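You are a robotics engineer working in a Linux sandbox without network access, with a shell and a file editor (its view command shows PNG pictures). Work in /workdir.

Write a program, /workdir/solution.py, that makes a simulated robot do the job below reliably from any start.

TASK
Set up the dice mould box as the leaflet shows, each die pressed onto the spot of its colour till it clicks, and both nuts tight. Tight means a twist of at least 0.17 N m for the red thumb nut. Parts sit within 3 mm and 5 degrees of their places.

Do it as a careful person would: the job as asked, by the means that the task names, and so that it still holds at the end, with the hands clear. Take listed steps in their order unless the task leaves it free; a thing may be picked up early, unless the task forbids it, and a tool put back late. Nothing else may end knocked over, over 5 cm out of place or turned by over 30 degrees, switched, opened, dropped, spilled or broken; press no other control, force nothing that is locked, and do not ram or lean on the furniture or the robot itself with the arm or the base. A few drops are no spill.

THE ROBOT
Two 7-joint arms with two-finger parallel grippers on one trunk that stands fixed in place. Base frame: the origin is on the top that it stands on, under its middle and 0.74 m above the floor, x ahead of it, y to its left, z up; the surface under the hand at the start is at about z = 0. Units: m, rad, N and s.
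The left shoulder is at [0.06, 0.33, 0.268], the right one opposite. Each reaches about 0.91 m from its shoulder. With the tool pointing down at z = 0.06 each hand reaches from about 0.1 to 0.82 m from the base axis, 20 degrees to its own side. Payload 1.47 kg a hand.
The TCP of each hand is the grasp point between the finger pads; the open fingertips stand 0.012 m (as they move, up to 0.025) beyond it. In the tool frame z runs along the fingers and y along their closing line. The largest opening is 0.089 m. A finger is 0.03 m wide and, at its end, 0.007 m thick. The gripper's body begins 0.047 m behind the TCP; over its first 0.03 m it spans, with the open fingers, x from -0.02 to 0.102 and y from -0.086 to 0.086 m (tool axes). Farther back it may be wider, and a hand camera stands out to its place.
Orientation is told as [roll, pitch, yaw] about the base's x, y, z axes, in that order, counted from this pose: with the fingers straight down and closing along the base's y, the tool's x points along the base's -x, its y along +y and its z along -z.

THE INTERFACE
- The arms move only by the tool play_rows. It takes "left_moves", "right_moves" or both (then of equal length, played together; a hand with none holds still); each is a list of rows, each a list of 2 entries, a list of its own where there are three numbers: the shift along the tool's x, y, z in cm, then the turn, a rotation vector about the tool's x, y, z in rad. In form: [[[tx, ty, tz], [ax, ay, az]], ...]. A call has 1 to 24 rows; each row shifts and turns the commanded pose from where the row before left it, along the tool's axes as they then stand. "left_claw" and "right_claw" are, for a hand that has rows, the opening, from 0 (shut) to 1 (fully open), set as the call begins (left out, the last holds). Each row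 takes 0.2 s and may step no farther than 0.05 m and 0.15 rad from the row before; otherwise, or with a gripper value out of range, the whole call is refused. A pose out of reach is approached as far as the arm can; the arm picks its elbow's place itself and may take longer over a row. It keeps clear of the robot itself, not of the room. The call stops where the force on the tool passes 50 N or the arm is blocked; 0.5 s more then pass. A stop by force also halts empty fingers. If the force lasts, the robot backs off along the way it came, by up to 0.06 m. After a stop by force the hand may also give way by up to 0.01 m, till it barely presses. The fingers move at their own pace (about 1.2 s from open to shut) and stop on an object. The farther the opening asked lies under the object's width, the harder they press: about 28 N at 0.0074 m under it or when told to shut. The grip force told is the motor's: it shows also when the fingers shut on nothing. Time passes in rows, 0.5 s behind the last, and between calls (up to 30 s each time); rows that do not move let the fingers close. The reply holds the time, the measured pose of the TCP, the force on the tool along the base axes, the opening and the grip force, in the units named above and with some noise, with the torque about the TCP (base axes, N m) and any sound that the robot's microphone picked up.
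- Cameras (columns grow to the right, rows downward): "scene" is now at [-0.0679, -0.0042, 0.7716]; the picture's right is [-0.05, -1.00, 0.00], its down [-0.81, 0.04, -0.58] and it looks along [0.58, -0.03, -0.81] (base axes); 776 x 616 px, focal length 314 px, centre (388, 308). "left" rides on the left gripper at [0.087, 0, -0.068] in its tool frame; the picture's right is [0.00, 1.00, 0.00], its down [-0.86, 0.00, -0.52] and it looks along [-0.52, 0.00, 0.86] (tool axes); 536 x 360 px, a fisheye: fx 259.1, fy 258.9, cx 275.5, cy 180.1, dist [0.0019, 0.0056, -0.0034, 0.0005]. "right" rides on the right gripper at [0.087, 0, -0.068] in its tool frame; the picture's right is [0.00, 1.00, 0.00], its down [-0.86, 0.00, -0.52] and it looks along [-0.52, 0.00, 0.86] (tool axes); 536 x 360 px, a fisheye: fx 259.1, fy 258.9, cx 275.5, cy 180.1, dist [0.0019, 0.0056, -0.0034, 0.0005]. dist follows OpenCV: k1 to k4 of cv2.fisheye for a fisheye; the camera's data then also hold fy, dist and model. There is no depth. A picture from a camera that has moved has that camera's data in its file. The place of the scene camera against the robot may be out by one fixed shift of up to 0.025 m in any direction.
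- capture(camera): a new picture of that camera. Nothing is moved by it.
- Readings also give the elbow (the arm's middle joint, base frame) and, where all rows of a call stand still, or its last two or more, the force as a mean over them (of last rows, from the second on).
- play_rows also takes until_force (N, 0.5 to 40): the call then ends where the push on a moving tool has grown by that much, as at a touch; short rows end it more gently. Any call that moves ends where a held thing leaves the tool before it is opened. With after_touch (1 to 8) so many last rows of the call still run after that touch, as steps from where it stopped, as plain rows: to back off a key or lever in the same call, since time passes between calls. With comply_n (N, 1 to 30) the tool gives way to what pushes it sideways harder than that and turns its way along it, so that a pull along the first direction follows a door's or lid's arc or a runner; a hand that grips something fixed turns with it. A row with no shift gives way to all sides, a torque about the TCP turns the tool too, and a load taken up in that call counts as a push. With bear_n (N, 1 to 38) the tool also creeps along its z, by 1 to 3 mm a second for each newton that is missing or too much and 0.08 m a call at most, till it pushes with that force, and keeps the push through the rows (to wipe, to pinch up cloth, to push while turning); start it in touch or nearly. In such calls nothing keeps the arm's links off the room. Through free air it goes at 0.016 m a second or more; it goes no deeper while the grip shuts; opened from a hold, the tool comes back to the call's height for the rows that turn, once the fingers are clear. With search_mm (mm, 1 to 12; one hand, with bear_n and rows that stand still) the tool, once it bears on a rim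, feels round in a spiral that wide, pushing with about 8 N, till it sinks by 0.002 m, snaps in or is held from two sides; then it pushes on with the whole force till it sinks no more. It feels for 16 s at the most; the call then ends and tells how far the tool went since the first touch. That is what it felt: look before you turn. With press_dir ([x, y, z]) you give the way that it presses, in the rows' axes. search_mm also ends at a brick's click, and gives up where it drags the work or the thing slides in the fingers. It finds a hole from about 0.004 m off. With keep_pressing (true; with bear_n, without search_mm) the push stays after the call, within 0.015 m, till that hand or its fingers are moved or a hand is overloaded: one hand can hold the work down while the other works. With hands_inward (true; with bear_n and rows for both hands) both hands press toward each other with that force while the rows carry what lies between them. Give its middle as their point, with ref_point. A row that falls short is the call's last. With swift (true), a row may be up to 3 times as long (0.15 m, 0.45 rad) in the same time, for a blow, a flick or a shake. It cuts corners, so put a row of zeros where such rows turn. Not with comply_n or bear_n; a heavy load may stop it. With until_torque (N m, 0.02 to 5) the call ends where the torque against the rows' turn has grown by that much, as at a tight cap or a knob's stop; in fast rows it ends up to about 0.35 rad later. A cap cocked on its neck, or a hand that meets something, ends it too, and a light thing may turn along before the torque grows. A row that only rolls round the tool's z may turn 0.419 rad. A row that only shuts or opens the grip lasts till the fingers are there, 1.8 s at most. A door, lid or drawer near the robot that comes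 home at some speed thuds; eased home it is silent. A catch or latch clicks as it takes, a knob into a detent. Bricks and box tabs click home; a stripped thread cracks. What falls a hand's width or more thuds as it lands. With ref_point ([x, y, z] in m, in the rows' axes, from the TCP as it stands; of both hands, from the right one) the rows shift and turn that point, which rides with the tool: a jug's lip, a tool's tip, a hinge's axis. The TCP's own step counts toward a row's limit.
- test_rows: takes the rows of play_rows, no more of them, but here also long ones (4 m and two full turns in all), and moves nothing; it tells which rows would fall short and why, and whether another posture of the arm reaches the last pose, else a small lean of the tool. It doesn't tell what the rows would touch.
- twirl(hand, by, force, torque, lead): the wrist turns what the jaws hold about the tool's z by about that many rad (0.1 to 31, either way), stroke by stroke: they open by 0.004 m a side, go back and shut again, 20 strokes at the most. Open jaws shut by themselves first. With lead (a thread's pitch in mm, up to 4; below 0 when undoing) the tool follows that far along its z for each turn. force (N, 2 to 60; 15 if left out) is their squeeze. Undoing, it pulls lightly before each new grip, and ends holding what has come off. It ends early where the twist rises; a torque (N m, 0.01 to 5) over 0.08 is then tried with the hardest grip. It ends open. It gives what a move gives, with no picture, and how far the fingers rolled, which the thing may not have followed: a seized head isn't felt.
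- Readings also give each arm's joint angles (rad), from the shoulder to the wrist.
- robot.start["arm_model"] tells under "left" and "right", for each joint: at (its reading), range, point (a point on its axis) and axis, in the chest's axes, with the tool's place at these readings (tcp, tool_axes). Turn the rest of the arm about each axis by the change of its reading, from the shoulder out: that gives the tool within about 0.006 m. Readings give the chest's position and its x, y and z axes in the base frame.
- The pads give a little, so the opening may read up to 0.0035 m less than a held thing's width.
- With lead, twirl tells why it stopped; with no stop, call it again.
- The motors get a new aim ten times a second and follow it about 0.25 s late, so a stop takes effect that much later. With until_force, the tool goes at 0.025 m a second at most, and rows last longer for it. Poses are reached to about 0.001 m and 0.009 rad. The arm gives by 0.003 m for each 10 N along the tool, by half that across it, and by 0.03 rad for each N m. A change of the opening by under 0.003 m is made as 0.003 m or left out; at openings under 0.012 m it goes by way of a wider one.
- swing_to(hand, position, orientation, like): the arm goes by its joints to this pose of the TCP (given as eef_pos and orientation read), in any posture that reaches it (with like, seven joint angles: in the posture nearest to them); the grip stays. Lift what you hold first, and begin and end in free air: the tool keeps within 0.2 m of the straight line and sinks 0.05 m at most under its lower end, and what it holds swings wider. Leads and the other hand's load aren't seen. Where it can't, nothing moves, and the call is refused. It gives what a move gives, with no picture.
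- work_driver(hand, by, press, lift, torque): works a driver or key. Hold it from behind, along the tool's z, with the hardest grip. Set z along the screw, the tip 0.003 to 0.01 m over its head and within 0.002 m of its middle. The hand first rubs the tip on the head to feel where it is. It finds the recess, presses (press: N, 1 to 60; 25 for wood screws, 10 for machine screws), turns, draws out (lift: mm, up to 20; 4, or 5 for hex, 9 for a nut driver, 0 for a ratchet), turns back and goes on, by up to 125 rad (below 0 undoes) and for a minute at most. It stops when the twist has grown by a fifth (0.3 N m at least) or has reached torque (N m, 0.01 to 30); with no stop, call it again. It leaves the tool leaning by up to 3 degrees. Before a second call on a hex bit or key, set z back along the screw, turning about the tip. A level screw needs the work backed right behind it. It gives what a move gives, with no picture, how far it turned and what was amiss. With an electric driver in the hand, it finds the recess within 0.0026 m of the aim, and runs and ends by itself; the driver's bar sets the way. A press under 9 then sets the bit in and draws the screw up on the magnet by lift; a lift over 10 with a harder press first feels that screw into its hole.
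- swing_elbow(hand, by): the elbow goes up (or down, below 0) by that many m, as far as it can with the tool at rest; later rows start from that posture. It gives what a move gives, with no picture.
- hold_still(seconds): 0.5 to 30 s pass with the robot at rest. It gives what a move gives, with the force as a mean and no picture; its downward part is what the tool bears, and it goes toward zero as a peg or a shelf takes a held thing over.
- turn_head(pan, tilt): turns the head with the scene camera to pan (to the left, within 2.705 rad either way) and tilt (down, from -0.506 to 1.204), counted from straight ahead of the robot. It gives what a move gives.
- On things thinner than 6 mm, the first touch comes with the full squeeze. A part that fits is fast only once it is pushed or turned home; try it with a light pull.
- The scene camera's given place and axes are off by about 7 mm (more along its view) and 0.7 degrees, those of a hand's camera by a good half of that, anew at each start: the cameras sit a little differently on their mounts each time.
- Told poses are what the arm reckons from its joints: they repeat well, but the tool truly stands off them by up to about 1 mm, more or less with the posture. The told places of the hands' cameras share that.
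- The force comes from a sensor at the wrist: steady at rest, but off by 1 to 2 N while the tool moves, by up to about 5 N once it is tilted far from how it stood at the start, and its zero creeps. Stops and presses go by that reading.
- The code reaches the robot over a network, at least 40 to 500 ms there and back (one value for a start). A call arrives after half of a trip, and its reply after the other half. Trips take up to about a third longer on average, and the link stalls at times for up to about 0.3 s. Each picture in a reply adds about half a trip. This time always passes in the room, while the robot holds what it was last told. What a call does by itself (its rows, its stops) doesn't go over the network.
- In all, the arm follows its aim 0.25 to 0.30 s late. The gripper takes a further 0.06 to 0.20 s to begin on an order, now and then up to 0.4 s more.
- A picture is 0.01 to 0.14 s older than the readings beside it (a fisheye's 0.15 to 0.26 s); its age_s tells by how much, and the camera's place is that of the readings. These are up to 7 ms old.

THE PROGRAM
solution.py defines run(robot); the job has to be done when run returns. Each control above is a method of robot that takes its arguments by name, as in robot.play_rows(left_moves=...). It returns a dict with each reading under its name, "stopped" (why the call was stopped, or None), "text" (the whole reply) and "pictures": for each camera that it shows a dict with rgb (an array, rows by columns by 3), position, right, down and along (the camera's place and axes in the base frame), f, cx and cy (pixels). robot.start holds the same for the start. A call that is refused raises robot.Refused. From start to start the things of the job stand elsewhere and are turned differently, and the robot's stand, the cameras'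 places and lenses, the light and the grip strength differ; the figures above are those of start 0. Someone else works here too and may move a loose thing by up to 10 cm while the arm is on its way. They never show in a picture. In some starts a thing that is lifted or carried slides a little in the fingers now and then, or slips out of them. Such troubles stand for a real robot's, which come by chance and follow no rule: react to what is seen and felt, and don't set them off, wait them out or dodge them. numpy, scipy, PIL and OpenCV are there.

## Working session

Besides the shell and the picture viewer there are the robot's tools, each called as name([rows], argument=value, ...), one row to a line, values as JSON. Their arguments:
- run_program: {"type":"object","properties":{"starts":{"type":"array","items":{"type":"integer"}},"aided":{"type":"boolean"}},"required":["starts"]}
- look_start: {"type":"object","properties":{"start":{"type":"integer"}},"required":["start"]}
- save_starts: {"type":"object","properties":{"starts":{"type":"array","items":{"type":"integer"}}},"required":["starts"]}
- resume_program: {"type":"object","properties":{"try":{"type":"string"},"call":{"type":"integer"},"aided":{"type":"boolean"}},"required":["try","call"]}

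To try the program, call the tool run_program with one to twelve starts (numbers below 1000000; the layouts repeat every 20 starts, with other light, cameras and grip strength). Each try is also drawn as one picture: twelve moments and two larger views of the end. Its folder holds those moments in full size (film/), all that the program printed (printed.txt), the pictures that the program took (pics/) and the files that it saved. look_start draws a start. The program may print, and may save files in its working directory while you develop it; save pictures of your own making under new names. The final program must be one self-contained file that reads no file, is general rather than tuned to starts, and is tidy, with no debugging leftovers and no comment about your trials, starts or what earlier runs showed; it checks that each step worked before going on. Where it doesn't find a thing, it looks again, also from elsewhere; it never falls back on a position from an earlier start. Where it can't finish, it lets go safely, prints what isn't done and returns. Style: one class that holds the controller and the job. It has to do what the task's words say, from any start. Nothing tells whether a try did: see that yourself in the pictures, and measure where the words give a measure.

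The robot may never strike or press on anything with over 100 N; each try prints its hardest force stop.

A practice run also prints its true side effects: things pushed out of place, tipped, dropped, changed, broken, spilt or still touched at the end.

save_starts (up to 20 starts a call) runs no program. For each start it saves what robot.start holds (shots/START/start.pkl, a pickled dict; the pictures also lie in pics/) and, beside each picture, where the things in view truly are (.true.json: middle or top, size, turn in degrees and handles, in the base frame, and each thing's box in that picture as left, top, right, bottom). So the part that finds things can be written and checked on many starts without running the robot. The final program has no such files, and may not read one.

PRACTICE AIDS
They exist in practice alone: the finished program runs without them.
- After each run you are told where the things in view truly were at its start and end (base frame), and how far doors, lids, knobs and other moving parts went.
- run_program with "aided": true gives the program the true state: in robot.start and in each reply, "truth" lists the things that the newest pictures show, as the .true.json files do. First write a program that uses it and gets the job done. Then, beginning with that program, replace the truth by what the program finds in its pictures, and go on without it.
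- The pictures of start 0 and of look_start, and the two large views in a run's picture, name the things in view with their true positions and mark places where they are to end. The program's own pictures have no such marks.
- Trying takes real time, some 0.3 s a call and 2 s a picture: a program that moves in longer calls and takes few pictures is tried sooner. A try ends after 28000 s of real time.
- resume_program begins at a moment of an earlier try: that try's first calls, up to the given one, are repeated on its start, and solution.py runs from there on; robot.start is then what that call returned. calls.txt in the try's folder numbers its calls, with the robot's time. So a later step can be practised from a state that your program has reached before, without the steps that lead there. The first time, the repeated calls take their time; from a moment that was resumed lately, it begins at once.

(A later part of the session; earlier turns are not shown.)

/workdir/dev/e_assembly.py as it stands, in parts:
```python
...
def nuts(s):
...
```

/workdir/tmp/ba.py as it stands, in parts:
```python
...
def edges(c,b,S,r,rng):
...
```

```bash
cd /workdir; mkdir -p old; cp dev/*.py old/
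cat > dev/geo.py <<'E'
"""Sets up the dice mould box: seven dice, four posts, four walls, the clamp frame and two nuts.

Everything is found with the hand cameras, which are first calibrated on the base's coloured spots.
Parts that lie on their side are stood up by passing them from one hand to the other.
"""
import itertools
from types import SimpleNamespace as Bag

import cv2
import numpy as np
from scipy.spatial import ConvexHull
from scipy.spatial.transform import Rotation

MM = 1e-3
AHEAD, LEFT, UP = np.eye(3)
DOWN = np.diag([-1.0, 1.0, -1.0])
HANDS = ("left", "right")
OTHER = {"left": "right", "right": "left"}
SIDE = {"left": 1, "right": -1}
FULL_OPEN = 0.089


# ---------------------------------------------------------------------- geometry

def turn(vec):
    """Rotation matrix of a rotation vector."""
    return cv2.Rodrigues(np.array(vec, float))[0]


def turn_vec(rot):
    return Rotation.from_matrix(rot).as_rotvec()


def pose(pos=(0, 0, 0), rot=None):
    out = np.eye(4)
    out[:3, 3] = pos
    if rot is not None:
        out[:3, :3] = rot
    return out


def flat_pose(x, y, yaw, z=0.0):
    return pose((x, y, z), turn(UP * yaw))


def tool_down(pos, yaw):
    return pose(pos, turn(UP * yaw) @ DOWN)


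def raised(at, by):
    return pose(UP * by) @ at


def backed(tool, by):
    return tool @ pose(-UP * by)


def turned_about(point, rot):
    return pose(point - rot @ point, rot)


def inv(at):
    return pose(-at[:3, :3].T @ at[:3, 3], at[:3, :3].T)


def carry(at, points):
    return np.asarray(points, float) @ at[:3, :3].T + at[:3, 3]


def apart(a, b):
    """Distance and angle between two poses."""
    return norm(a[:3, 3] - b[:3, 3]), norm(turn_vec(a[:3, :3].T @ b[:3, :3]))


def wrap(angle):
    return (angle + np.pi) % (2 * np.pi) - np.pi


def heading(vec):
    return np.arctan2(vec[1], vec[0])


def norm(vec):
    return np.linalg.norm(vec, axis=-1)


def unit(vec):
    return vec / max(norm(vec), 1e-9)


def eased(count):
    share = np.arange(1, count + 1) / count
    return 0.5 * share + 0.5 * share ** 2 * (3 - 2 * share)


def ring(radius, z, count=24, phase=0.0):
    a = phase + 2 * np.pi * np.arange(count) / count
    return np.c_[radius * np.cos(a), radius * np.sin(a), np.full(count, z)]


def grid(xs, ys, zs):
    return np.array(list(itertools.product(xs, ys, zs)), float)


def box(x0, x1, y0, y1, z0, z1):
    return grid((x0, x1), (y0, y1), (z0, z1))


def box_gap(boxes, points):
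    """Least distance from some boxes to some points, up to 0.04 m; below zero inside a box."""
    low, high = boxes[:, 0::2], boxes[:, 1::2]
    points = points[((points > low.min(0) - 0.04) & (points < high.max(0) + 0.04)).all(1)][:, None]
    out = np.maximum(low - points, points - high)
    return (norm(out.clip(0)) + out.max(-1).clip(None, 0)).min(initial=0.04)


E
cat > dev/vis.py <<'E'
# ---------------------------------------------------------------------- pictures

# Hue range in degrees of each colour, and the saturation or else the chroma that it has at least.
COLOURS = {
    "red": (-12, 10, 0.52, 0.3), "orange": (11, 30, 0.6, 0.36), "yellow": (36, 62, 0.6, 0.38),
    "green": (85, 158, 0.33, 0.2), "teal": (163, 205, 0.26, 0.16), "blue": (207, 243, 0.33, 0.2),
    "purple": (247, 295, 0.22, 0.2), "pink": (-50, -5, 0.2, 0.2), "table": (28, 56, 0.21, 1.0),
}
WOOD = np.array([1.12, 1.0, 0.75])
CELL = 5 * MM
MAP_X, MAP_Y = np.arange(-0.15, 0.95, CELL), np.arange(-0.8, 0.85, CELL)


def project(cam, points):
    q = (np.asarray(points, float) - cam.pose[:3, 3]) @ cam.pose[:3, :3]
    r = np.maximum(np.hypot(q[..., 0], q[..., 1]), 1e-9)
    angle = np.arctan2(r, q[..., 2])
    scale = angle * np.polyval(np.r_[cam.dist[::-1], 1], np.minimum(angle * angle, 2)) / r
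    return q[..., :2] * scale[..., None] * cam.focal + cam.centre


def sample(image, pixels):
    pixels = np.atleast_2d(pixels).astype(np.float32)
    if pixels.ndim == 2:
        return sample(image, pixels[None])[0]
    return cv2.remap(image, pixels[..., 0], pixels[..., 1], cv2.INTER_LINEAR)


def colour_mask(cam, colour):
    """Pixels of a colour (1.0 or 0.0), worked out once a picture."""
    if colour not in cam.masks:
        hue, sat, val = np.moveaxis(cam.hsv, -1, 0)
        if colour == "black":
            mask = val < 0.21
        elif colour == "white":
            mask = (sat < 0.17) & (val > 0.3)
        else:
            low, high, least, chroma = COLOURS[colour]
            mask = ((hue - low) % 360 <= high - low) & ((sat > least) | (sat * val > chroma)) & (val > 0.1)
            if colour == "pink":
                mask &= (sat < 0.62) | (hue < 345)
            elif colour == "table":
                mask &= sat < 0.52
        cam.masks[colour] = mask.astype(np.float32)
    return cam.masks[colour]


def paint(image, pixels, patches):
    for patch in patches:
        cv2.fillConvexPoly(image, cv2.convexHull(np.round(pixels[patch] * 8).astype(np.int32)), 1.0, shift=3)
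    return image


def hiding(cam, things, margin=2):
    """The picture with some (shape, pose) pairs blanked out."""
    hidden = np.zeros_like(cam.clear)
    for shape, at in things:
        paint(hidden, project(cam, carry(at, shape.cloud)), shape.patches)
    hidden = cv2.dilate(hidden, np.ones((2 * margin + 1,) * 2, np.uint8))
    return Bag(**{**vars(cam), "clear": cam.clear * (1 - hidden)})


def slide(cam, shape, at, reach):
    """Slides a silhouette to where it covers its colour best; gives the score and the shift in space."""
    points = carry(at, shape.cloud)
    pixels = project(cam, points)
    corner = np.floor(pixels.min(0)) - 5
    size = (np.ceil(pixels.max(0)) + 6 - corner).astype(int)
    inside = paint(np.zeros(size[::-1], np.float32), pixels - corner, shape.patches)
    band = cv2.dilate(inside, np.ones((7, 7), np.uint8)) - inside
    template = inside / max(inside.sum(), 1) - band / max(band.sum(), 1)
    move = np.float32([[1, 0, reach - corner[0]], [0, 1, reach - corner[1]]])
    window = cv2.warpAffine((colour_mask(cam, shape.colour) - 0.5) * cam.clear, move, size + 2 * reach)
    _, score, _, best = cv2.minMaxLoc(cv2.matchTemplate(window, template, cv2.TM_CCORR))
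    probe = project(cam, points.mean(0) + [[0, 0, 0], [MM, 0, 0], [0, MM, 0]])
    return score, np.r_[np.linalg.lstsq((probe[1:] - probe[0]).T, np.array(best) - reach)[0] * MM, 0]


def outline(cam, points, shape):
    """Samples on the silhouette of a union of convex pieces, as (from, to, share) on its edges."""
    view = points - cam.pose[:3, 3]
    axis = unit(view.mean(0))
    side = unit(np.cross(cam.pose[:3, 1], axis))
    flat = view @ np.c_[side, np.cross(axis, side)] / np.maximum(view @ axis, 0.01)[:, None] * cam.focal[0]
    hulls = [p[cv2.convexHull(flat[p].astype(np.float32), returnPoints=False)[:, 0]] for p in shape.pieces]
    found = []
    for k, hull in enumerate(hulls):
        after = np.roll(hull, -1)
        ends = np.r_[0, np.cumsum(norm(flat[after] - flat[hull]))]
        along = np.arange(0.5, min(ends[-1] / 2, 600)) * max(2, ends[-1] / 600)
        along = along[along < ends[-1]]
        edge = np.searchsorted(ends, along, side="right") - 1
        share = (along - ends[edge]) / np.diff(ends)[edge]
        a, b = hull[edge], after[edge]
        step = flat[b] - flat[a]
        at = flat[a] + share[:, None] * step + 1.5 * np.c_[step[:, 1], -step[:, 0]] / norm(step)[:, None]
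        free = np.ones(len(at), bool)
        for other in hulls[:k] + hulls[k + 1:]:
            e = flat[np.roll(other, -1)] - flat[other]
            d = at[:, None] - flat[other]
            free &= ~(e[:, 0] * d[..., 1] - e[:, 1] * d[..., 0] > 0).all(1)
        found.append(np.c_[a, b, share][free])
    found = np.vstack(found)
    return found[:, 0].astype(int), found[:, 1].astype(int), found[:, 2:]


def find_edges(cam, mask, at, normal, reach):
    """How far along each normal the picture steps from the part to its background."""
    t = np.arange(-reach - 3, reach + 3.01, 0.5)
    line = at[:, None] + t[:, None] * normal[:, None]
    total = np.cumsum(sample(mask, line), 1)
    drop = (2 * total[:, 6:-6] - total[:, 1:-11] - total[:, 11:-1]) / 5
    best = np.argmax(drop - 0.25 * abs(t[6:-6]) / reach, 1)
    rows = np.arange(len(at))
    rgb = sample(cam.rgb, line)[rows[:, None], best[:, None] + np.arange(2, 12)]
    inner, outer = rgb[:, :2].mean(1), rgb[:, -2:].mean(1)
    gap = inner - outer
    blend = np.einsum("ijk,ik->ij", rgb[:, 2:-2] - outer[:, None], gap) / (norm(gap)[:, None] ** 2 + 1e-6)
    return t[best + 4] - 0.25 + 0.5 * blend.clip(0, 1).sum(1), (drop[rows, best] > 0.55) & (norm(gap) > 0.06)


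def match(cam, shape, at, reach):
    """Pairs a shape's silhouette with edges of the picture."""
    a, b, share = outline(cam, carry(at, shape.points), shape)
    along = shape.points[b] - shape.points[a]
    place = shape.points[a] + share * along
    pixels = project(cam, carry(at, place))
    step = project(cam, carry(at, place + 1e-3 * along)) - pixels
    normal = np.c_[step[:, 1], -step[:, 0]] / np.maximum(norm(step), 1e-12)[:, None]
    offset, good = find_edges(cam, colour_mask(cam, shape.colour), pixels, normal, reach)
    visible = sample(cam.clear, pixels) > 0.99
    good &= visible
    return Bag(place=place[good], normal=normal[good], edge=(pixels + offset[:, None] * normal)[good],
               visible=int(visible.sum()), count=len(place))


def misfit(cam, at, pairs):
    return np.sum((project(cam, carry(at, pairs.place)) - pairs.edge) * pairs.normal, 1)


def settle(residual, x, spread, scale, rounds=2):
    """Robust least squares with a Gaussian prior about zero."""
    for _ in range(rounds):
        r = residual(x)
        jac = np.array([(residual(x + 1e-6 * e) - r) / 1e-6 for e in np.eye(len(x))]).T
        weight = 1 / (1 + (r / scale) ** 2) ** 2 / scale ** 2
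        normal = jac.T @ (jac * weight[:, None]) + np.diag(spread ** -2.0)
        x = x - np.linalg.solve(normal, jac.T @ (weight * r) + x / spread ** 2)
    return x


def fit(cams, shapes, guess, spread, axes=None, reaches=(6, 3, 2)):
    """Fits a pose to silhouettes. spread: how far it may shift along (mm) and turn about (rad) the axes.

    The score is the share of the visible outline that agrees with the pictures."""
    axes = guess if axes is None else axes
    spread = np.maximum(np.array(spread, float) * [MM, MM, MM, 1, 1, 1], 1e-6)
    views = list(itertools.product(cams, shapes))

    def place(x):
        return axes @ pose(x[:3], turn(x[3:])) @ inv(axes) @ guess

    def residual(x):
        at = place(x)
        return np.concatenate([misfit(cam, at, p) for (cam, _), p in zip(views, pairs)])

    x = np.zeros(6)
    for reach in reaches:
        pairs = [match(cam, shape, place(x), reach) for cam, shape in views]
        x = settle(residual, x, spread, reach / 3)
    visible, count = sum(p.visible for p in pairs), sum(p.count for p in pairs)
    agree = np.exp(-(residual(x) / 0.9) ** 2).sum()
    return Bag(x=x, pose=place(x), pairs=pairs, agree=agree, seen=visible / max(count, 1),
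               score=agree / max(visible, 0.35 * count, 1))


def evidence(cams, colour, z):
    """Map of how surely the level z is filled by a colour, by the vote of all pictures that show it."""
    yes, against, votes = 0, 0, 0
    for cam in cams:
        if z not in cam.levels:
            points = np.stack(np.broadcast_arrays(MAP_X[:, None], MAP_Y, z), -1)
            cam.levels[z] = project(cam, points).astype(np.float32), norm(points - cam.pose[:3, 3]).astype(np.float32)
        pixels, distance = cam.levels[z]
        mask = colour_mask(cam, colour)
        layers = np.dstack([mask, (1 - mask) * (0.4 + 0.6 * colour_mask(cam, "table"))]) * cam.clear[..., None]
        hit, miss = np.moveaxis(sample(layers, pixels), -1, 0)
        yes, against, votes = yes + hit / distance ** 3, against + miss / distance ** 3, votes + hit
    return yes / (yes + against + 1e-3) * np.minimum(votes / 1.6, 1) ** 2


def find_pattern(level, probes, yaws, count=1):
    """Best places on the table for probes (colour, weight, points); level(colour, z) gives the maps."""
    pad = 70
    best, best_yaw = np.full((len(MAP_X), len(MAP_Y)), -9.0), np.zeros((len(MAP_X), len(MAP_Y)))
    layers = [(colour, round(z / 0.006) * 0.006) for colour, _, points in probes for z in points[:, 2]]
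    maps = {layer: np.pad(level(*layer), pad) for layer in set(layers)}
    weights = [weight / len(points) for _, weight, points in probes for _ in points]
    points = np.vstack([points for _, _, points in probes])
    for yaw in yaws:
        cells = np.round(points @ turn(UP * yaw).T / CELL).astype(int)[:, :2] + pad
        total = np.zeros(best.shape, np.float32)
        for layer, weight, (i, j) in zip(layers, weights, cells):
            total += weight * maps[layer][i:i + len(MAP_X), j:j + len(MAP_Y)]
        best_yaw[total > best] = yaw
        best = np.maximum(best, total)
    found = []
    for _ in range(count):
        i, j = np.unravel_index(best.argmax(), best.shape)
        found.append(Bag(score=best[i, j], pose=flat_pose(MAP_X[i], MAP_Y[j], best_yaw[i, j])))
        best[max(i - 4, 0):i + 5, max(j - 4, 0):j + 5] = -9
    return found


E
cat > dev/parts.py <<'E'
# ---------------------------------------------------------------------- the parts (sizes in mm)

def solid(colour, *pieces, step=5):
    """A shape made of convex pieces given by their corners, with a cloud of points on its skin."""
    skins, hulls = [], [ConvexHull(piece, qhull_options="QJ") for piece in pieces]
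    for piece, hull in zip(pieces, hulls):
        skin = []
        for a, b, c in piece[hull.simplices]:
            n = int(2 * max(norm(a - b), norm(b - c), norm(c - a)) / step) + 1
            shares = np.argwhere(np.add.outer(np.arange(n + 1), np.arange(n + 1)) <= n) / n
            skin.append(a + shares @ [b - a, c - a])
        skin = np.vstack([piece, *skin])
        skins.append(skin[np.unique(np.round(skin / step), axis=0, return_index=True)[1]])
    skins = [np.vstack(pair) for pair in zip(pieces, skins)]

    def ranges(groups):
        ends = np.cumsum([0] + [len(group) for group in groups])
        return [np.arange(a, b) for a, b in zip(ends[:-1], ends[1:])]

    return Bag(colour=colour, points=np.vstack(pieces) * MM, pieces=ranges(pieces),
               cloud=np.vstack(skins) * MM, patches=ranges(skins), faces=[hull.equations for hull in hulls])


def finger_tip(opening):
    """How far the fingertips stand beyond the TCP."""
    return 25.4 * MM - 13.4 * MM * (opening / FULL_OPEN) ** 3


def gripper_boxes(opening):
    """The hand as boxes (x0, x1, y0, y1, z0, z1) in the tool's axes; the first four are the fingers."""
    half, tip = opening / 2 / MM, finger_tip(opening) / MM
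    sides = [(-16, 16, half, half + 7, tip - 42, tip), (-8.5, 8.5, half, half + 12.5, tip - 42, tip - 11),
             (-17, 17, half, half + 20, tip - 54, tip - 40), (-17, 17, 0, max(half + 29, 50), -60, tip - 54)]
    sides = [b for x0, x1, y0, y1, *z in sides for b in ((x0, x1, y0, y1, *z), (x0, x1, -y1, -y0, *z))]
    body = [(-24, 24, -56, 56, -62, -44), (-39, 39, -56, 56, -150, -58), (30, 113, -17, 17, -115, -64),
            (-61, -30, -15, 15, -136, -82), (-48, 48, -48, 48, -290, -150)]
    return np.array(sides + body) * MM


def resting(shape, rot, period, look=None, spread=(5, 5, 0.3, 0, 0, 0.3), floor=0.0):
    """A way of lying on the table: its pose over the origin, the outline to look for and how firm it is."""
    points = shape.points @ rot.T
    middle = (points.min(0) + points.max(0)) / 2
    return Bag(pose=pose([-middle[0], -middle[1], floor - points[:, 2].min()], rot), period=period,
               look=look or shape, spread=spread)


def make_part(shape, spins, ends, width, tips, turns, rests, pinches, entry, offsets=((0, 0),)):
    """spins, ends: its symmetries. width, tips, turns, offsets: its grips from above when upright.

    pinches: (point, closing line, width, extra cost) for other poses. entry: how deep it goes into its seat."""
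    middle = (shape.points.min(0) + shape.points.max(0)) / 2 * UP
    flips = [np.eye(4), turned_about(middle, turn(AHEAD * np.pi))][:ends]
    grips = [tool_down([x * MM, y * MM, tips * MM + finger_tip(width * MM)], np.radians(yaw))
             for x, y in offsets for yaw in turns]
    return Bag(shape=shape, middle=middle, flips=flips, spins=[flat_pose(0, 0, 2 * np.pi * k / spins) for k in range(spins)],
               width=width * MM, grips=grips, rests=rests, entry=entry * MM,
               pinches=[(np.array(p) * MM, across, w * MM, cost) for p, across, w, cost in pinches])


def make_die(colour, fold, height, rings, pinch, width):
    """A die on its foot. rings: (radius, share of the height, phase in degrees) of the head's corners."""
    head = [ring(r, 14.5 + share * height, fold, np.radians(phase)) for r, share, phase in rings]
    head = np.vstack(head + [[[0, 0, 14.5], [0, 0, 14.5 + height]]])
    shape = solid(colour, head, np.vstack([ring(8.7, 0), ring(8.7, 9), ring(2.9, 14, 8)]),
                  np.vstack([ring(2.9, 14, 8), ring(2.9, 17.5, 8)]))
    rests = []
    for roll in np.arange(6) * np.pi / 3 / fold:
        corners = head[head[:, 2] > 15] @ turn(UP * roll).T
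        rim = 9 if (corners[:, 0] < 8.7).all() else 0
        pitch = np.pi / 2 - np.arctan2(corners[:, 0] - 8.7, corners[:, 2] - rim).max()
        rests.append(resting(shape, turn(LEFT * pitch) @ turn(UP * roll), 2 * np.pi, spread=(5, 5, 0.4, 0.15, 0.03, 0.3)))
    rests = [rests, [resting(shape, np.eye(3), 2 * np.pi / fold)]]
    flat_top = rings[-1][1] == 1
    if flat_top:
        rests.append([resting(shape, turn(AHEAD * np.pi), 2 * np.pi / fold)])
    waist = 14.5 + (height if flat_top else height / 2)
    turns = pinch + 90 + np.arange(0, 360, 180 / fold if fold % 2 else 360 / fold)
    pinches = [((0, 0, -1), None, 17.6, 0), ((0, 0, 9), None, 19, 3), ((0, 0, waist + 4), None, 21, 3)]
    return make_part(shape, 24, 1, width, waist - 7.5, turns, rests, pinches, 5)


def make_wall(length):
    half = length / 2
    shape = solid("teal", box(-half, half, -2, 2, 0, 50))
    top = solid("teal", box(-half, half, -2, 2, 49.5, 50))
    rests = [[resting(shape, np.eye(3), np.pi, top, (5, 5, 2.5, 0, 0, 0.1), 4 * MM)],
             [resting(shape, turn(AHEAD * np.pi / 2), np.pi)]]
    pinches = [((x, 0, 25), UP, 50, 0) for x in (-39, 39)] + [((0, 0, 25), UP, 50, 3), ((0, 0, 25), LEFT, 4, 3)]
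    return make_part(shape, 2, 2, 4, 35, (0, 180), rests, pinches, 50)


def make_post():
    shape = solid("black", box(-9.9, 9.9, -9.9, 9.9, 0, 56.6))
    rests = [[resting(shape, np.eye(3), np.pi / 2)], [resting(shape, turn(LEFT * np.pi / 2), np.pi)]]
    pinches = [((0, 0, z), across, 20.2, cost) for across in (AHEAD, LEFT)
               for z, cost in ((2, 0.3), (14, 0), (42.6, 0), (54.6, 0.3), (28.3, 3))]
    return make_part(shape, 4, 2, 20.2, 38, (0, 90, 180, 270), rests, pinches, 7)


def make_frame():
    ends = [np.vstack([box(s * 67, s * 86, -56, 56, 0, 10), box(s * 86, s * 116, -11, 11, 0, 10)]) for s in (1, -1)]
    shape = solid("teal", box(-86, 86, 37.5, 56, 0, 10), box(-86, 86, -56, -37.5, 0, 10), *ends, step=8)
    bars = [(0, 46.75), (0, -46.75)]
    return make_part(shape, 2, 2, 18.2, 1.5, (0, 180), [[resting(shape, np.eye(3), np.pi)]],
                     [((x, y, 5), across, w, 3) for x, y in bars for across, w in ((LEFT, 18.2), (UP, 10))], 24, bars)


def make_nut():
    shape = solid("red", np.vstack([ring(12.6, 0), ring(12.6, 12.5)]))
    rests = [[resting(shape, np.eye(3), 0.1)], [resting(shape, turn(LEFT * np.pi / 2), np.pi)]]
    return make_part(shape, 12, 2, 25.2, 2, range(0, 360, 20), rests, [((0, 0, 6.25), None, 25.2, 0)], 14)


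TEN_SIDED = (5, 23.0, [(11.4, 0.447, 0), (11.4, 0.553, 36)], 18, 21.7)
PARTS = {
    "frame": make_frame(), "long wall": make_wall(138), "short wall": make_wall(78),
    "post": make_post(), "nut": make_nut(),
    "red": make_die("red", 3, 16.7, [(11.6, 1, 0)], 0, 17.3),
    "orange": make_die("orange", 3, 27.4, [(12.85, 1 / 3, 0), (12.85, 2 / 3, 60)], 30, 22.6),
    "yellow": make_die("yellow", 4, 24.0, [(11.9, 0.5, 0)], 45, 17.0),
    "green": make_die("green", *TEN_SIDED),
    "pink": make_die("pink", *TEN_SIDED),
    "blue": make_die("blue", 3, 23.0, [(7.66, 0.127, 0), (10.83, 1 / 3, 37.8), (10.83, 1 / 3, -37.8),
                                       (10.83, 2 / 3, 22.2), (10.83, 2 / 3, 97.8), (7.66, 0.873, 60)], 30, 21.5),
    "purple": make_die("purple", 5, 25.0, [(11.0, 0.276, 0), (11.0, 0.724, 36)], 18, 21.3),
}

# The mould base, in its own axes from the middle of its underside.
BASE_TOP = 14.1
SPOTS = {"green": (48, 18), "yellow": (16, 18), "orange": (-16, 18), "red": (-48, 18),
         "purple": (34, -16), "blue": (0, -16), "pink": (-34, -16)}
SPOT_SHAPES = {colour: solid(colour, ring(13, BASE_TOP, 32) + [x, y, 0]) for colour, (x, y) in SPOTS.items()}
PLATE = solid("white", box(-120, 120, -65, 65, 0, BASE_TOP - 0.2), step=8)
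RODS = solid("white", *[box(x - 3, x + 3, -3, 3, BASE_TOP, 88) for x in (-104, 104)])
RACK = solid("white", box(-135, 135, -45, 45, 0, 14), step=8)
THREAD_PITCH = 1.0
NUT_TORQUE = 0.23

# The leaflet on its stand, from the middle of its lower edge, facing along x.
SHEET = np.array([[-0.5, 0, 0.866], [0, 1, 0]])
LEAFLET = solid("white", *[np.vstack([box(a, a + 99, b, b + 105, 0, 0)[::2, :2] @ SHEET + [d, 0, 0] for d in (0, -4)])
                           for a in (0, 99, 198) for b in (-210, -105, 0, 105)], step=12)
STAND = solid("white", np.vstack([box(-200, 0, -210, 210, 0, 1), box(-150, -148, -210, 210, 256, 257)]), step=20)

# The leaflet's steps; each seat is (part, x, y, z, yaw in degrees) on the base.
STEPS = [
    [(colour, *SPOTS[colour], BASE_TOP, 0) for colour in ("green", "yellow", "orange", "red")],
    [(colour, *SPOTS[colour], BASE_TOP, 0) for colour in ("purple", "blue", "pink")],
    [("post", x, y, 7.3, 0) for x in (75, -75) for y in (45, -45)],
    [("long wall", 0, y, 14, 0) for y in (45, -45)],
    [("short wall", x, 0, 14, 90) for x in (75, -75)],
    [("frame", 0, 0, 64, 0)],
    [("nut", x, 0, 74, 0) for x in (104, -104)],
]


E
cat > dev/ctl.py <<'E'
class MouldBoxJob:
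    """The controller and the job. A step that goes wrong raises RuntimeError and is tried again."""

    def __init__(self, robot):
        self.robot, self.now = robot, robot.start
        self.arms = {hand: self.describe_arm(hand) for hand in HANDS}
        self.steps = [[Bag(kind=kind, pose=flat_pose(x * MM, y * MM, np.radians(yaw), z * MM), filled=None, done=False)
                       for kind, x, y, z, yaw in step] for step in STEPS]
        self.seats = [seat for step in self.steps for seat in step]
        self.base = self.leaflet = self.rack = self.free_table = None
        self.loose, self.heard = [], []

    def describe_arm(self, hand):
        model = {k: np.array(v, float) for k, v in self.now["arm_model"][hand].items()}
        chest = pose(self.now["chest position"], np.array(self.now["chest axes"]).T)
        return Bag(zero=model["at"], limits=model["range"], points=carry(chest, model["point"]),
                   axes=model["axis"] @ chest[:3, :3].T, tool=chest @ pose(model["tcp"], model["tool_axes"].T),
                   aim=self.tool(hand), opening=FULL_OPEN, load=None, eye=np.zeros(7), gain=None, base=None)

    # ------------------------------------------------------------------ readings

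    def tool(self, hand):
        rot = Rotation.from_euler("xyz", self.now[hand + "_orientation"]).as_matrix() @ DOWN
        return pose(self.now[hand + "_eef_pos"], rot)

    def joints(self, hand):
        return np.array(self.now[hand + "_joint angles"])

    def width(self, hand):
        return self.now[hand + "_grip_width"]

    def force(self, hand):
        return np.array(self.now.get(hand + "_mean force", self.now[hand + "_wrist_force"]))

    # ------------------------------------------------------------------ kinematics

    def forward(self, hand, q):
        """Tool pose at these joint angles, with each joint's point and axis."""
        arm = self.arms[hand]
        rot, shift, points, axes = np.eye(3), np.zeros(3), [], []
        for point, axis, angle in zip(arm.points, arm.axes, q - arm.zero):
            points.append(rot @ point + shift)
            axes.append(rot @ axis)
            rot = rot @ turn(axis * angle)
            shift = points[-1] - rot @ point
        return pose(shift, rot) @ arm.tool, np.array(points), np.array(axes)

    def posture(self, hand, target):
        """Joint angles, elbow up, that reach a tool pose with room to spare; None if there are none."""
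        arm = self.arms[hand]
        wrist = target[:3, 3] - 0.247 * target[:3, 2] - arm.points[0]
        if not 0.1 < norm(wrist) < 0.73:
            return None
        q = np.array([heading(wrist) * np.sign(arm.axes[0, 2]), 0.2, 0, 1.7, 0, 1.3, 0])
        tool, _, axes = self.forward(hand, q)
        twist = tool[:3, :3].T @ target[:3, :3]
        q[6] = np.arctan2(twist[1, 0] - twist[0, 1], twist[0, 0] + twist[1, 1]) * np.sign(axes[6] @ tool[:3, 2])
        free = [0, 1, 3, 4, 5, 6]
        for _ in range(25):
            tool, points, axes = self.forward(hand, q)
            error = np.r_[target[:3, 3] - tool[:3, 3], 0.3 * cv2.Rodrigues(target[:3, :3] @ tool[:3, :3].T)[0][:, 0]]
            if norm(error) < 3e-4:
                q[6] = wrap(q[6])
                inside = (q > arm.limits[:, 0] + 0.12).all() and (q < arm.limits[:, 1] - 0.12).all()
                return q if inside and q[3] > 0.5 and q[5] > 0.15 else None
            jac = np.c_[np.cross(axes, tool[:3, 3] - points), 0.3 * axes][free].T
            step = jac.T @ np.linalg.solve(jac @ jac.T + 1e-4 * np.eye(6), error)
            q[free] += step / max(1, abs(step).max() / 0.5)
        return None

    # ------------------------------------------------------------------ clearance

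    def seated(self):
        """The parts on the base, as (shape, pose) pairs."""
        return [(PARTS[seat.kind].shape, self.base @ seat.filled) for seat in self.seats if seat.filled is not None]

    def obstacles(self, but=None):
        """Points on all that a hand must not touch, but for one loose part or seat."""
        things = [(PARTS[thing.kind].shape, thing.pose) for thing in self.loose if thing is not but]
        if self.base is not None:
            things += [(PLATE, self.base), (RODS, self.base)]
            things += [(PARTS[s.kind].shape, self.base @ s.filled) for s in self.seats if s.filled is not None and s is not but]
        if self.leaflet is not None:
            things += [(LEAFLET, self.leaflet @ pose([8 * MM, 0, 5 * MM])), (STAND, self.leaflet)]
        if self.rack is not None:
            things.append((RACK, self.rack))
        columns = [(arm.points[0] * [1, 1, 0], 0.07, 0.34) for arm in self.arms.values()] + [(np.array([-0.02, 0, 0]), 0.05, 0.7)]
        return np.vstack([carry(at, shape.cloud) for shape, at in things]
                         + [foot + ring(radius, z) for foot, radius, top in columns for z in np.arange(0, top, 0.02)])

    @staticmethod
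    def hand_cloud(opening):
        return np.vstack([grid(*[np.linspace(a, b, int((b - a) / (0.005 if k < 6 else 0.016)) + 2) for a, b in limits.reshape(3, 2)])
                          for k, limits in enumerate(gripper_boxes(opening))])

    @staticmethod
    def clearance(tool, opening, points, load=None):
        """Room between a hand, with what it carries, and some points or the table."""
        boxes = gripper_boxes(opening)
        if load is not None:
            held = carry(load.hold, PARTS[load.kind].shape.points)
            boxes = np.vstack([boxes, np.c_[held.min(0), held.max(0)].ravel()])
        lowest = tool[2, 3] + np.minimum(boxes[4:, 0::2] * tool[2, :3], boxes[4:, 1::2] * tool[2, :3]).sum(1).min()
        return min(box_gap(boxes, carry(inv(tool), points)), lowest)

    def strain(self, hand, tool, opening, points, room=5 * MM, back=0.06):
        """How awkward it is for a hand to come to a pose along its fingers; infinite if it cannot."""
        q = self.posture(hand, tool)
        if q is None or self.posture(hand, backed(tool, back)) is None:
            return np.inf
        gap = self.clearance(tool, opening, points)
        return (0.2 * abs(q[6]) + 3 * max(abs(q[6]) - 2.4, 0) + 4 * max(0.8 - q[3], 0)
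                + 1.5 * max(1 - gap / room, 0) + 2 * max(-gap / MM, 0))

    # ------------------------------------------------------------------ motion

    def call(self, control, **arguments):
        """Works one of the robot's controls and takes its readings; gives the reason if it stopped early."""
        try:
            self.now = getattr(self.robot, control)(**arguments)
        except self.robot.Refused as refusal:
            raise RuntimeError(f"{control} was refused: {refusal}") from None
        self.heard.append(str(self.now.get("heard", "")))
        stop = self.now["stopped"] or ""
        for hand, arm in self.arms.items():
            if "left the tool" in stop and hand + " hand" in stop:
                arm.load = None
        return stop

    def play(self, hand, poses, opening=None, **options):
        """Plays one row for each pose; tells whether a touch that was asked for ended them."""
        arm = self.arms[hand]
        if opening is not None:
            arm.opening = opening
            options[hand + "_claw"] = float(np.clip(opening / FULL_OPEN, 0, 1))
        for first in range(0, len(poses), 24):
            rows, aim = [], arm.aim
            for target in poses[first:first + 24]:
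                step, aim = inv(aim) @ target, target
                rows.append([(step[:3, 3] * 100).tolist(), turn_vec(step[:3, :3]).tolist()])
            stop = self.call("play_rows", **{hand + "_moves": rows}, **options)
            shift, angle = apart(self.tool(hand), aim)
            astray = (shift > 2.5 * MM or angle > 0.03) and norm(self.force(hand)) < 3
            arm.aim = self.tool(hand) if stop or astray else aim
            if stop and ("left the tool" in stop or not ("as was asked" in stop or "search_mm" in options)):
                raise RuntimeError(stop)
            if stop:
                return True
        return False

    @staticmethod
    def line(start, end, step=0.035):
        """Poses along the straight way, eased at both ends."""
        rot, shift = turn_vec(start[:3, :3].T @ end[:3, :3]), end[:3, 3] - start[:3, 3]
        count = int(np.ceil(1.25 * max(norm(shift) / step, norm(rot) / 0.13, 1e-3)))
        return [pose(start[:3, 3] + s * shift, start[:3, :3] @ turn(s * rot)) for s in eased(count)]

    def move(self, hand, target, step=0.035, **options):
        return self.play(hand, self.line(self.arms[hand].aim, target, step), **options)

    def lift(self, hand, by, step=0.035, **options):
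        return self.move(hand, raised(self.arms[hand].aim, by), step, **options)

    def grip(self, hand, opening):
        self.play(hand, [self.arms[hand].aim], opening)

    def trim(self, hand, target, within=0.35 * MM):
        """Nudges the aim till the measured pose is at the target."""
        for _ in range(4):
            tool, aim = self.tool(hand), self.arms[hand].aim
            off, rot = target[:3, 3] - tool[:3, 3], turn_vec(target[:3, :3] @ tool[:3, :3].T)
            if norm(off * [1, 1, 0.4]) < within and norm(rot) < 0.008:
                break
            self.move(hand, pose(aim[:3, 3] + 0.8 * off, turn(0.6 * rot) @ aim[:3, :3]))

    def swing(self, hand, target):
        """Goes by the joints to a pose in free air, into the usual posture."""
        orientation = Rotation.from_matrix(target[:3, :3] @ DOWN).as_euler("xyz")
        stop = self.call("swing_to", hand=hand, position=target[:3, 3].tolist(),
                         orientation=orientation.tolist(), like=self.posture(hand, target).tolist())
        self.arms[hand].aim = self.tool(hand) if stop else target
        if stop:
            raise RuntimeError(stop)

    def sweep(self, hand, start, end, q0, q1, bulge, step):
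        """Poses along a bowed line, turned the way that the joints go from q0 to q1."""
        ends = [turn_vec(self.forward(hand, q)[0][:3, :3].T @ at[:3, :3]) for q, at in ((q0, start), (q1, end))]

        def at(s):
            rot = self.forward(hand, q0 + s * (q1 - q0))[0][:3, :3] @ turn((1 - s) * ends[0] + s * ends[1])
            return pose(start[:3, 3] + s * (end[:3, 3] - start[:3, 3]) + 4 * s * (1 - s) * bulge, rot)

        probe = [at(s) for s in np.linspace(0, 1, 9)]
        rate = 8 * np.max([apart(a, b) for a, b in zip(probe, probe[1:])], 0)
        return [at(s) for s in eased(int(np.ceil(1.25 * max(rate[0] / step, rate[1] / 0.14, 1e-3))))]

    def travel(self, hand, target, opening=None):
        """Goes to a pose by the lowest way that clears everything."""
        arm, other = self.arms[hand], OTHER[hand]
        start, q0, q1 = arm.aim, self.posture(hand, arm.aim), self.posture(hand, target)
        if q1 is None:
            raise RuntimeError("a pose is out of reach")
        if q0 is None or abs(q0[6] - self.joints(hand)[6]) > 2.5:
            q0 = self.joints(hand)
        points = np.vstack([self.obstacles(), carry(self.tool(other), self.hand_cloud(self.width(other)))])
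        wide = max(self.width(hand), opening or 0)
        across = unit(np.cross(UP, target[:3, 3] - start[:3, 3]))
        heights = (0.07, 0.1, 0.12, 0.14, 0.17, 0.2, 0.25, 0.33, 0.38)
        ways = sorted(itertools.product(heights, (0, 0.06, -0.06, 0.13, -0.13, 0.22, -0.22)), key=lambda w: w[0] + 0.6 * abs(w[1]))
        best = (-np.inf, None)
        for height, bulge in ways:
            a, b = (raised(at, max(height - at[2, 3], 0)) for at in (start, target))
            path = self.sweep(hand, a, b, q0, q1, bulge * across, 0.04 if arm.load else 0.047)
            gap = min(self.clearance(at, wide, points, arm.load) for at in [a] + path)
            if gap > best[0] and all(self.posture(hand, at) is not None for at in path[1:-1:2]):
                best = (gap, self.line(start, a)[:None if a[2, 3] > start[2, 3] else 0] + path
                        + self.line(b, target)[:None if b[2, 3] > target[2, 3] else 0])
                if gap > 14 * MM:
                    break
        if best[0] < 2 * MM:
            raise RuntimeError("no clear way to go")
        self.play(hand, best[1], opening)

    def station(self, hand, radius, outward, z, tilt=0.0):
        """A tool pose by its distance and bearing from the shoulder; tilt leans the camera's view outward."""
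        shoulder = flat_pose(*self.arms[hand].points[0, :2], SIDE[hand] * np.radians(outward))
        return shoulder @ pose([radius, 0, z], turn(-LEFT * np.radians(tilt))) @ tool_down([0, 0, 0], np.pi)

    def park(self, hand):
        """Takes a hand out of the other's way and sets its elbow right."""
        target = self.station(hand, 0.32, 40, 0.34)
        if apart(self.arms[hand].aim, target)[0] > 0.01:
            self.travel(hand, target)
        if abs(self.joints(hand) - self.posture(hand, target)).max() > 0.45:
            self.swing(hand, target)

E
cat > dev/see.py <<'E'
    # ------------------------------------------------------------------ looking

    def look(self, hand):
        """A picture from a hand, balanced in colour, with the hand itself blanked out."""
        arm = self.arms[hand]
        data = self.robot.capture(camera=hand)["pictures"][hand]
        rgb = data["rgb"].astype(np.float32) / 255
        if arm.gain is None:
            hue, sat, val = np.moveaxis(cv2.cvtColor(rgb, cv2.COLOR_RGB2HSV), -1, 0)
            wood = rgb[(hue > 20) & (hue < 65) & (sat > 0.17) & (sat < 0.6) & (val > 0.3)]
            tint = np.median(wood / wood[:, 1:2], 0) if len(wood) > 3000 else WOOD
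            arm.gain = np.clip(WOOD / tint, 0.9, 1.1).astype(np.float32)
        rgb *= arm.gain
        rows, columns = np.indices(rgb.shape[:2])
        clear = (np.hypot(columns - data["cx"], rows - data["cy"]) < 1.02 * data["f"]) & (rows < data["cy"] + 0.43 * data["f"])
        cam = self.mounted(Bag(
            hand=hand, rgb=rgb, hsv=cv2.cvtColor(rgb, cv2.COLOR_RGB2HSV), masks={}, dist=np.array(data["dist"]),
            told=pose(data["position"], np.array([data["right"], data["down"], data["along"]]).T),
            lens=np.array([data["f"], data["fy"]]), centre=np.array([data["cx"], data["cy"]]),
            tool=self.tool(hand), opening=self.width(hand), frame=np.pad(clear[4:-4, 4:-4], 4).astype(np.float32)))
        return self.without_fingers(cam)

    def mounted(self, cam, eye=None):
        """The picture with its camera's mount corrected by a shift, a turn and a zoom."""
        eye = self.arms[cam.hand].eye if eye is None else eye
        return Bag(**{**vars(cam), "pose": cam.told @ pose(eye[:3], turn(eye[3:6])), "focal": cam.lens * (1 + eye[6]), "levels": {}})

    def without_fingers(self, cam):
        corners = np.vstack([box(*finger) for finger in gripper_boxes(cam.opening)[:4]])
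        cam.clear = cam.frame
        margin = 1 if self.arms[cam.hand].base is not None else 22
        return hiding(cam, [(Bag(cloud=corners, patches=np.arange(32).reshape(4, 8)), cam.tool)], margin)

    def look_from(self, hand, view):
        self.travel(hand, view, 0.0)
        return self.look(hand)

    def find_leaflet(self, cams):
        """The leaflet is a leaning white sheet with teal pictures, with bare table before it."""
        sheet = grid((15, 60, 130, 200, 270), np.linspace(-195, 195, 9), (0,))[:, :2] @ SHEET * MM
        pictures = grid((30, 45, 60), np.linspace(-170, 170, 18), (0,))[:, :2] @ SHEET * MM
        before = grid((12,), np.linspace(-190, 190, 12), (0,)) * MM
        beside = grid((15, 60), (-228, 228), (0,))[:, :2] @ SHEET * MM
        probes = [("white", 0.5, sheet), ("table", -1, sheet), ("teal", 1.5, pictures), ("table", 1, before), ("table", 0.4, beside)]
        found = find_pattern(lambda colour, z: evidence(cams, colour, z), probes, np.radians(np.arange(0, 360, 3)))[0]
        self.leaflet = found.pose if found.score > 1.2 else None

    def find_base(self, cams):
        """The base is told by its pattern of coloured spots on a white plate."""
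        top = BASE_TOP * MM
        probes = [(colour, 1 / 7, [[x * MM, y * MM, top]] + ring(6 * MM, 0, 3)) for colour, (x, y) in SPOTS.items()]
        probes.append(("white", 0.3, grid((-110, 110), (-55, -25, 25, 55), (BASE_TOP,)) * MM))
        found = find_pattern(lambda colour, z: evidence(cams, colour, z), probes, np.radians(np.arange(0, 360, 4)))[0]
        self.base = found.pose if found.score > 0.6 else None

    def find_rack(self, cams):
        """The rack is a white slab with teal walls in it."""
        cams = [hiding(cam, [(PLATE, self.base)] + [(LEAFLET, self.leaflet)] * (self.leaflet is not None)) for cam in cams]
        probes = [("white", 1, grid(np.linspace(-127, 127, 7), (-38, 0, 38), (14,)) * MM),
                  ("white", -0.4, grid(np.linspace(-120, 120, 7), (-54, 54), (14,)) * MM),
                  ("white", -0.2, grid((-143, 143), (-30, 0, 30), (14,)) * MM),
                  ("teal", 1, grid(np.linspace(-100, 100, 11), (-28, 28), (54,)) * MM)]
        found = find_pattern(lambda colour, z: evidence(cams, colour, z), probes, np.radians(np.arange(0, 180, 2)))[0]
        self.rack = found.pose if found.score > 0.6 else None

    def views_of(self, hand, point, wanted):
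        """Reachable, clear camera poses at a point, for each wanted (yaw, height, offset, tilt)."""
        toward = (point - self.arms[hand].points[0]) * [1, 1, 0]
        points = self.obstacles()
        for yaw, height, offset, tilt in wanted:
            view = tool_down(point + UP * height, heading(toward) + np.pi + yaw) @ pose([*offset, 0], turn([*tilt, 0]))
            for short, higher in sorted(itertools.product(np.arange(0, 0.13, 0.02), np.arange(0, 0.1, 0.03)), key=sum):
                at = pose(UP * higher - unit(toward) * short) @ view
                if self.posture(hand, at) is not None and self.clearance(at, 0.03, points) > 0.02:
                    yield at
                    break

    def calibrate(self, hand):
        """Finds the camera's true mount, and the base, from several views of the spots."""
        wanted = [(0, 0.2, (0, 0), (0, 0)), (-0.8, 0.15, (-0.03, 0.03), (0.25, 0)), (-1.7, 0.13, (-0.02, -0.02), (0, 0)),
                  (0, 0.12, (-0.03, 0), (0, 0.25)), (0.8, 0.15, (-0.03, -0.03), (-0.25, 0)), (1.7, 0.13, (-0.02, 0.02), (0, 0))]
        spots, cams, views = list(SPOT_SHAPES.values()), [], []
        for view in self.views_of(hand, self.base[:3, 3], wanted):
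            self.travel(hand, view, 0.06)
            cam = self.look(hand)
            shift = np.median([slide(cam, spot, self.base, 30)[1] for spot in spots], 0)
            found = fit([cam], spots, pose(shift) @ self.base, (8, 8, 8, 0.02, 0.02, 0.08), reaches=(9, 6, 4, 3, 2))
            if found.score > 0.5 and found.seen > 0.4:
                cams.append(cam)
                views.append(Bag(**{key: np.vstack([getattr(p, key) for p in found.pairs]) for key in ("place", "normal", "edge")}))
        if len(cams) < 3:
            raise RuntimeError("the spots of the base cannot be seen well")

        def base(x):
            return self.base @ flat_pose(x[7], x[8], x[9], x[10])

        def residual(x):
            sway = x[11:].reshape(-1, 3)
            return np.concatenate([misfit(self.mounted(cam, x[:7]), pose(s) @ base(x), v) for cam, v, s in zip(cams, views, sway)])

        spread = np.r_[[0.01] * 3, [0.02] * 3, 0.005, 0.03, 0.03, 0.1, 0.4 * MM, [0.25 * MM] * 3 * len(cams)]
        x = np.zeros(len(spread))
        for scale in (20, 5, 1.5, 0.8):
            x = settle(residual, x, spread, scale)
        self.arms[hand].eye = x[:7]
        self.base = self.arms[hand].base = base(x * (np.arange(len(x)) != 10))
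        return [self.without_fingers(self.mounted(cam)) for cam in cams]

    def probes_of(self, rest):
        """Points in and round a resting part, to look for it in the maps."""
        skin = carry(rest.pose, rest.look.points)
        levels = np.arange(0.006, 0.07, 0.006)
        levels = levels[(levels > skin[:, 2].min()) & (levels < skin[:, 2].max())]
        levels = levels if len(levels) else [skin[:, 2].mean()]
        points = grid(*[np.arange(-n, n + 1) * 2 * MM for n in (abs(skin[:, :2]).max(0) / 2 / MM).astype(int) + 7], levels)
        local = np.c_[carry(inv(rest.pose), points) / MM, np.ones(len(points))]
        depth = np.min([(local @ faces.T).max(1) for faces in rest.look.faces], 0)
        inside, outside = points[depth < max(depth.min() + 0.1, -1.5)], points[(depth > 6) & (depth < 11)]
        choose = np.random.default_rng(0).permutation
        return [(rest.look.colour, 1, choose(inside)[:40]), (rest.look.colour, -1, choose(outside)[:60])]

    def fit_resting(self, cams, kind, rests, near, yaws, reach):
        """The best fit of a part that rests near a place, out of some ways of lying and some yaws."""
        tries = []
        for rest, yaw in itertools.product(rests, yaws):
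            spot = near @ flat_pose(0, 0, yaw)
            slid = [slide(cam, rest.look, spot @ rest.pose, reach) for cam in cams]
            tries.append((sum(score for score, _ in slid), rest, pose(np.median([shift for _, shift in slid], 0)) @ spot))
        fits = []
        for _, rest, spot in sorted(tries, key=lambda t: -t[0])[:4]:
            axes = pose(carry(spot @ rest.pose, PARTS[kind].middle), spot[:3, :3])
            found = fit(cams, [rest.look], spot @ rest.pose, rest.spread, axes, (5, 3, 2, 2))
            fits.append(Bag(kind=kind, pose=found.pose, score=found.score, rests=rests,
                            spot=flat_pose(*(axes[:3, 3] + axes[:3, :3] @ found.x[:3])[:2], heading(spot[:3, 0]) + found.x[5])))
        return max(fits, key=lambda f: f.score)

    @staticmethod
    def closest(cams, points, count=3):
        """The pictures that show some points best."""
        def worth(cam):
            return sample(cam.clear, project(cam, points)).mean() ** 2 / norm(points.mean(0) - cam.pose[:3, 3])
        return sorted(cams, key=worth, reverse=True)[:count]

    def needed(self, kind):
        return sum(seat.kind == kind and seat.filled is None for seat in self.seats)

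    def take_stock(self, cams):
        """Finds the loose parts in some pictures; tells whether all that are still needed were seen well."""
        fixed = [(LEAFLET, self.leaflet)] * (self.leaflet is not None)
        cams, self.loose = [hiding(cam, fixed, 4) for cam in cams], []
        spots = [(shape, self.base) for shape in SPOT_SHAPES.values()]
        for kind, part in PARTS.items():
            if not self.needed(kind):
                continue
            known = self.seated() + spots + [(PARTS[t.kind].shape, t.pose) for t in self.loose if t.score > 0.3]
            views = [hiding(cam, [k for k in known if k[0].colour == part.shape.colour], 1) for cam in cams]
            maps, found = {}, []

            def level(colour, z):
                return maps[z] if z in maps else maps.setdefault(z, evidence(views, colour, z))

            for rests in part.rests:
                yaws = np.arange(0, rests[0].period, min(0.26, CELL / norm(part.shape.points[:, :2]).max()))
                for peak in find_pattern(level, self.probes_of(rests[0]), yaws, self.needed(kind) + 2):
                    if peak.score > 0.15:
                        near = self.closest(views, carry(peak.pose @ rests[0].pose, rests[0].look.points))
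                        thing = self.fit_resting(near, kind, rests, peak.pose, (0, np.pi)[:1 + (len(rests) > 1)], 2)
                        found.append(Bag(**vars(thing), peak=peak.score))
            mine = []
            for thing in sorted(found, key=lambda t: -t.score - 0.5 * t.peak):
                cloud = carry(thing.pose, part.shape.cloud)
                bounds = np.c_[part.shape.points.min(0), part.shape.points.max(0)].reshape(1, 6)
                if len(mine) < self.needed(kind) and all(box_gap(bounds, carry(inv(t.pose), cloud)) > 0 for t in mine):
                    mine.append(thing)
            self.loose += mine
        bare = np.min([evidence(cams, "table", z) for z in (0.0, 0.012)], 0) > 0.7
        self.free_table = cv2.distanceTransform(np.pad(bare[1:-1, 1:-1], 1).astype(np.uint8), cv2.DIST_L2, 5) * CELL
        return all(sum(t.kind == kind and t.score > 0.3 for t in self.loose) == self.needed(kind) for kind in PARTS)

E
cat > tmp/off.py <<'E'
import pickle,json,time,sys
for f in ('geo','vis','parts'): exec(open(f'/workdir/dev/{f}.py').read())
exec(open('/workdir/dev/ctl.py').read()+open('/workdir/dev/see.py').read())
np.set_printoptions(precision=2,suppress=True,linewidth=170)
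def truth(st):
    out={}
    for c in ('scene','left','right'):
        for t in json.load(open(f'/workdir/shots/{st%20}/pics/000_{c}.true.json'))['things']: out[(t['name'],tuple(t['centre']))]=t
    return list(out.values())
def load(st,idx=range(10),run='014'):
    V=pickle.load(open(f'/workdir/runs/{run}_start{st}/views.pkl','rb'));r=Bag(start=pickle.load(open(f'/workdir/shots/{st}/start.pkl','rb')))
    s=MouldBoxJob(r);C=[]
    for i in idx:
        h,d,now=V[i];s.now=now;r.capture=lambda camera:{'pictures':{h:d}};C.append(s.look(h))
    return s,C
def over(cam,things,k=1):
    im=(cv2.resize(cam.rgb**.8*(.6+.4*cam.clear[...,None]),None,fx=k,fy=k,interpolation=cv2.INTER_CUBIC).clip(0,1)*255).astype('uint8')
    for sh,T in things:
        P=carry(T,sh.points);a,b,t=outline(cam,P,sh)
        for p in ((project(cam,P[a]+t*(P[b]-P[a]))+.5)*k-.5)[::2 if k==1 else 1]:
            i,j=int(round(p[1])),int(round(p[0]))
            if 0<=i<im.shape[0] and 0<=j<im.shape[1]: im[i,j]=(255,0,255)
    return im
def sheet(L,cols,f='/workdir/tmp/a.png'):
    h=max(i.shape[0] for i in L);w=max(i.shape[1] for i in L)
    L=[np.pad(i,((0,h-i.shape[0]),(0,w-i.shape[1]),(0,0))) for i in L];L+=[L[0]*0]*(-len(L)%cols)
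    cv2.imwrite(f,np.vstack([np.hstack(L[i:i+cols]) for i in range(0,len(L),cols)])[...,::-1])
def xyy(T): return None if T is None else np.r_[T[:2,3]*1e3,np.degrees(heading(T[:3,0]))].round(0)
E
cat > tmp/t5.py <<'E'
exec(open('tmp/off.py').read())
fp=find_pattern
def find_pattern(*a,**k):
    r=fp(*a[:3],count=8);far=[x.score for x in r if norm(x.pose[:3,3]-r[0].pose[:3,3])>.05];print('%.2f/%.2f'%(r[0].score,max(far,default=0)),end=' ');return r
L=[]
for st in [0,2,3,5,7,11,14,16,18,19]:
    s,C=load(st,[0,1,2,5,6,7]);t=time.time()
    s.find_leaflet(C);s.find_base(C);s.find_rack(C)
    b=[t for t in truth(st) if t['name']=='mould base'][0]
    print(st,xyy(s.leaflet),xyy(s.base),b['centre'][:2],b['yaw'],xyy(s.rack),'%.1fs'%(time.time()-t))
    L.append(over(C[1],[(a,b) for a,b in ((LEAFLET,s.leaflet),(PLATE,s.base),(RACK,s.rack)) if b is not None]))
sheet([cv2.resize(l,None,fx=.74,fy=.74,interpolation=cv2.INTER_NEAREST) for l in L],4)
E
export OMP_NUM_THREADS=1 OPENBLAS_NUM_THREADS=1; timeout 500 python tmp/t5.py
```

```text
2.10/1.79 1.26/0.41 1.10/0.77 0 [295.  15.  -3.] [ 525.   10. -148.] [0.526, 0.01] -150.0 [465. 325.  88.] 1.7s
2.07/1.80 1.27/0.44 1.37/0.85 2 [ 315. -105.   -3.] [495. -60.  92.] [0.496, -0.063] 91.0 [475. 240.  88.] 1.7s
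2.09/1.79 1.27/0.44 1.03/0.71 3 [285.  -5.   3.] [490. -75.  84.] [0.486, -0.077] 85.0 [495. 205.  88.] 1.5s
2.11/1.80 1.29/0.42 1.10/0.83 5 [295.  10.  -6.] [525. -35. -16.] [0.528, -0.033] -15.0 [545. 235.  88.] 1.6s
2.01/1.74 1.25/0.44 1.09/0.82 7 [285. -10.   3.] [475.   5.  96.] [0.48, 0.001] 95.0 [495. 295.  96.] 1.6s
2.08/1.75 1.21/0.39 1.20/0.86 11 [285. -10.   3.] [ 550. -135.  -36.] [0.552, -0.134] -35.0 [480. 195.  90.] 1.7s
2.11/1.79 1.23/0.41 1.06/0.73 14 [305.  35.  -6.] [ 500.   90. -120.] [0.495, 0.087] -120.0 [485. 400.  92.] 1.7s
2.10/1.80 1.26/0.40 1.05/0.80 16 [290. -30.   3.] [530. -40.  -4.] [0.529, -0.044] -7.0 [480. 245.  90.] 1.7s
1.94/1.59 1.29/0.40 1.19/0.83 18 [340. 460. -39.] [480. 210. 160.] [0.479, 0.205] 157.0 [660. 455.  38.] 1.7s
2.07/1.73 1.28/0.40 1.22/0.90 19 [300.  20.  -6.] [ 530. -145.  180.] [0.531, -0.145] -178.0 [425. 190.  70.] 1.7s
```

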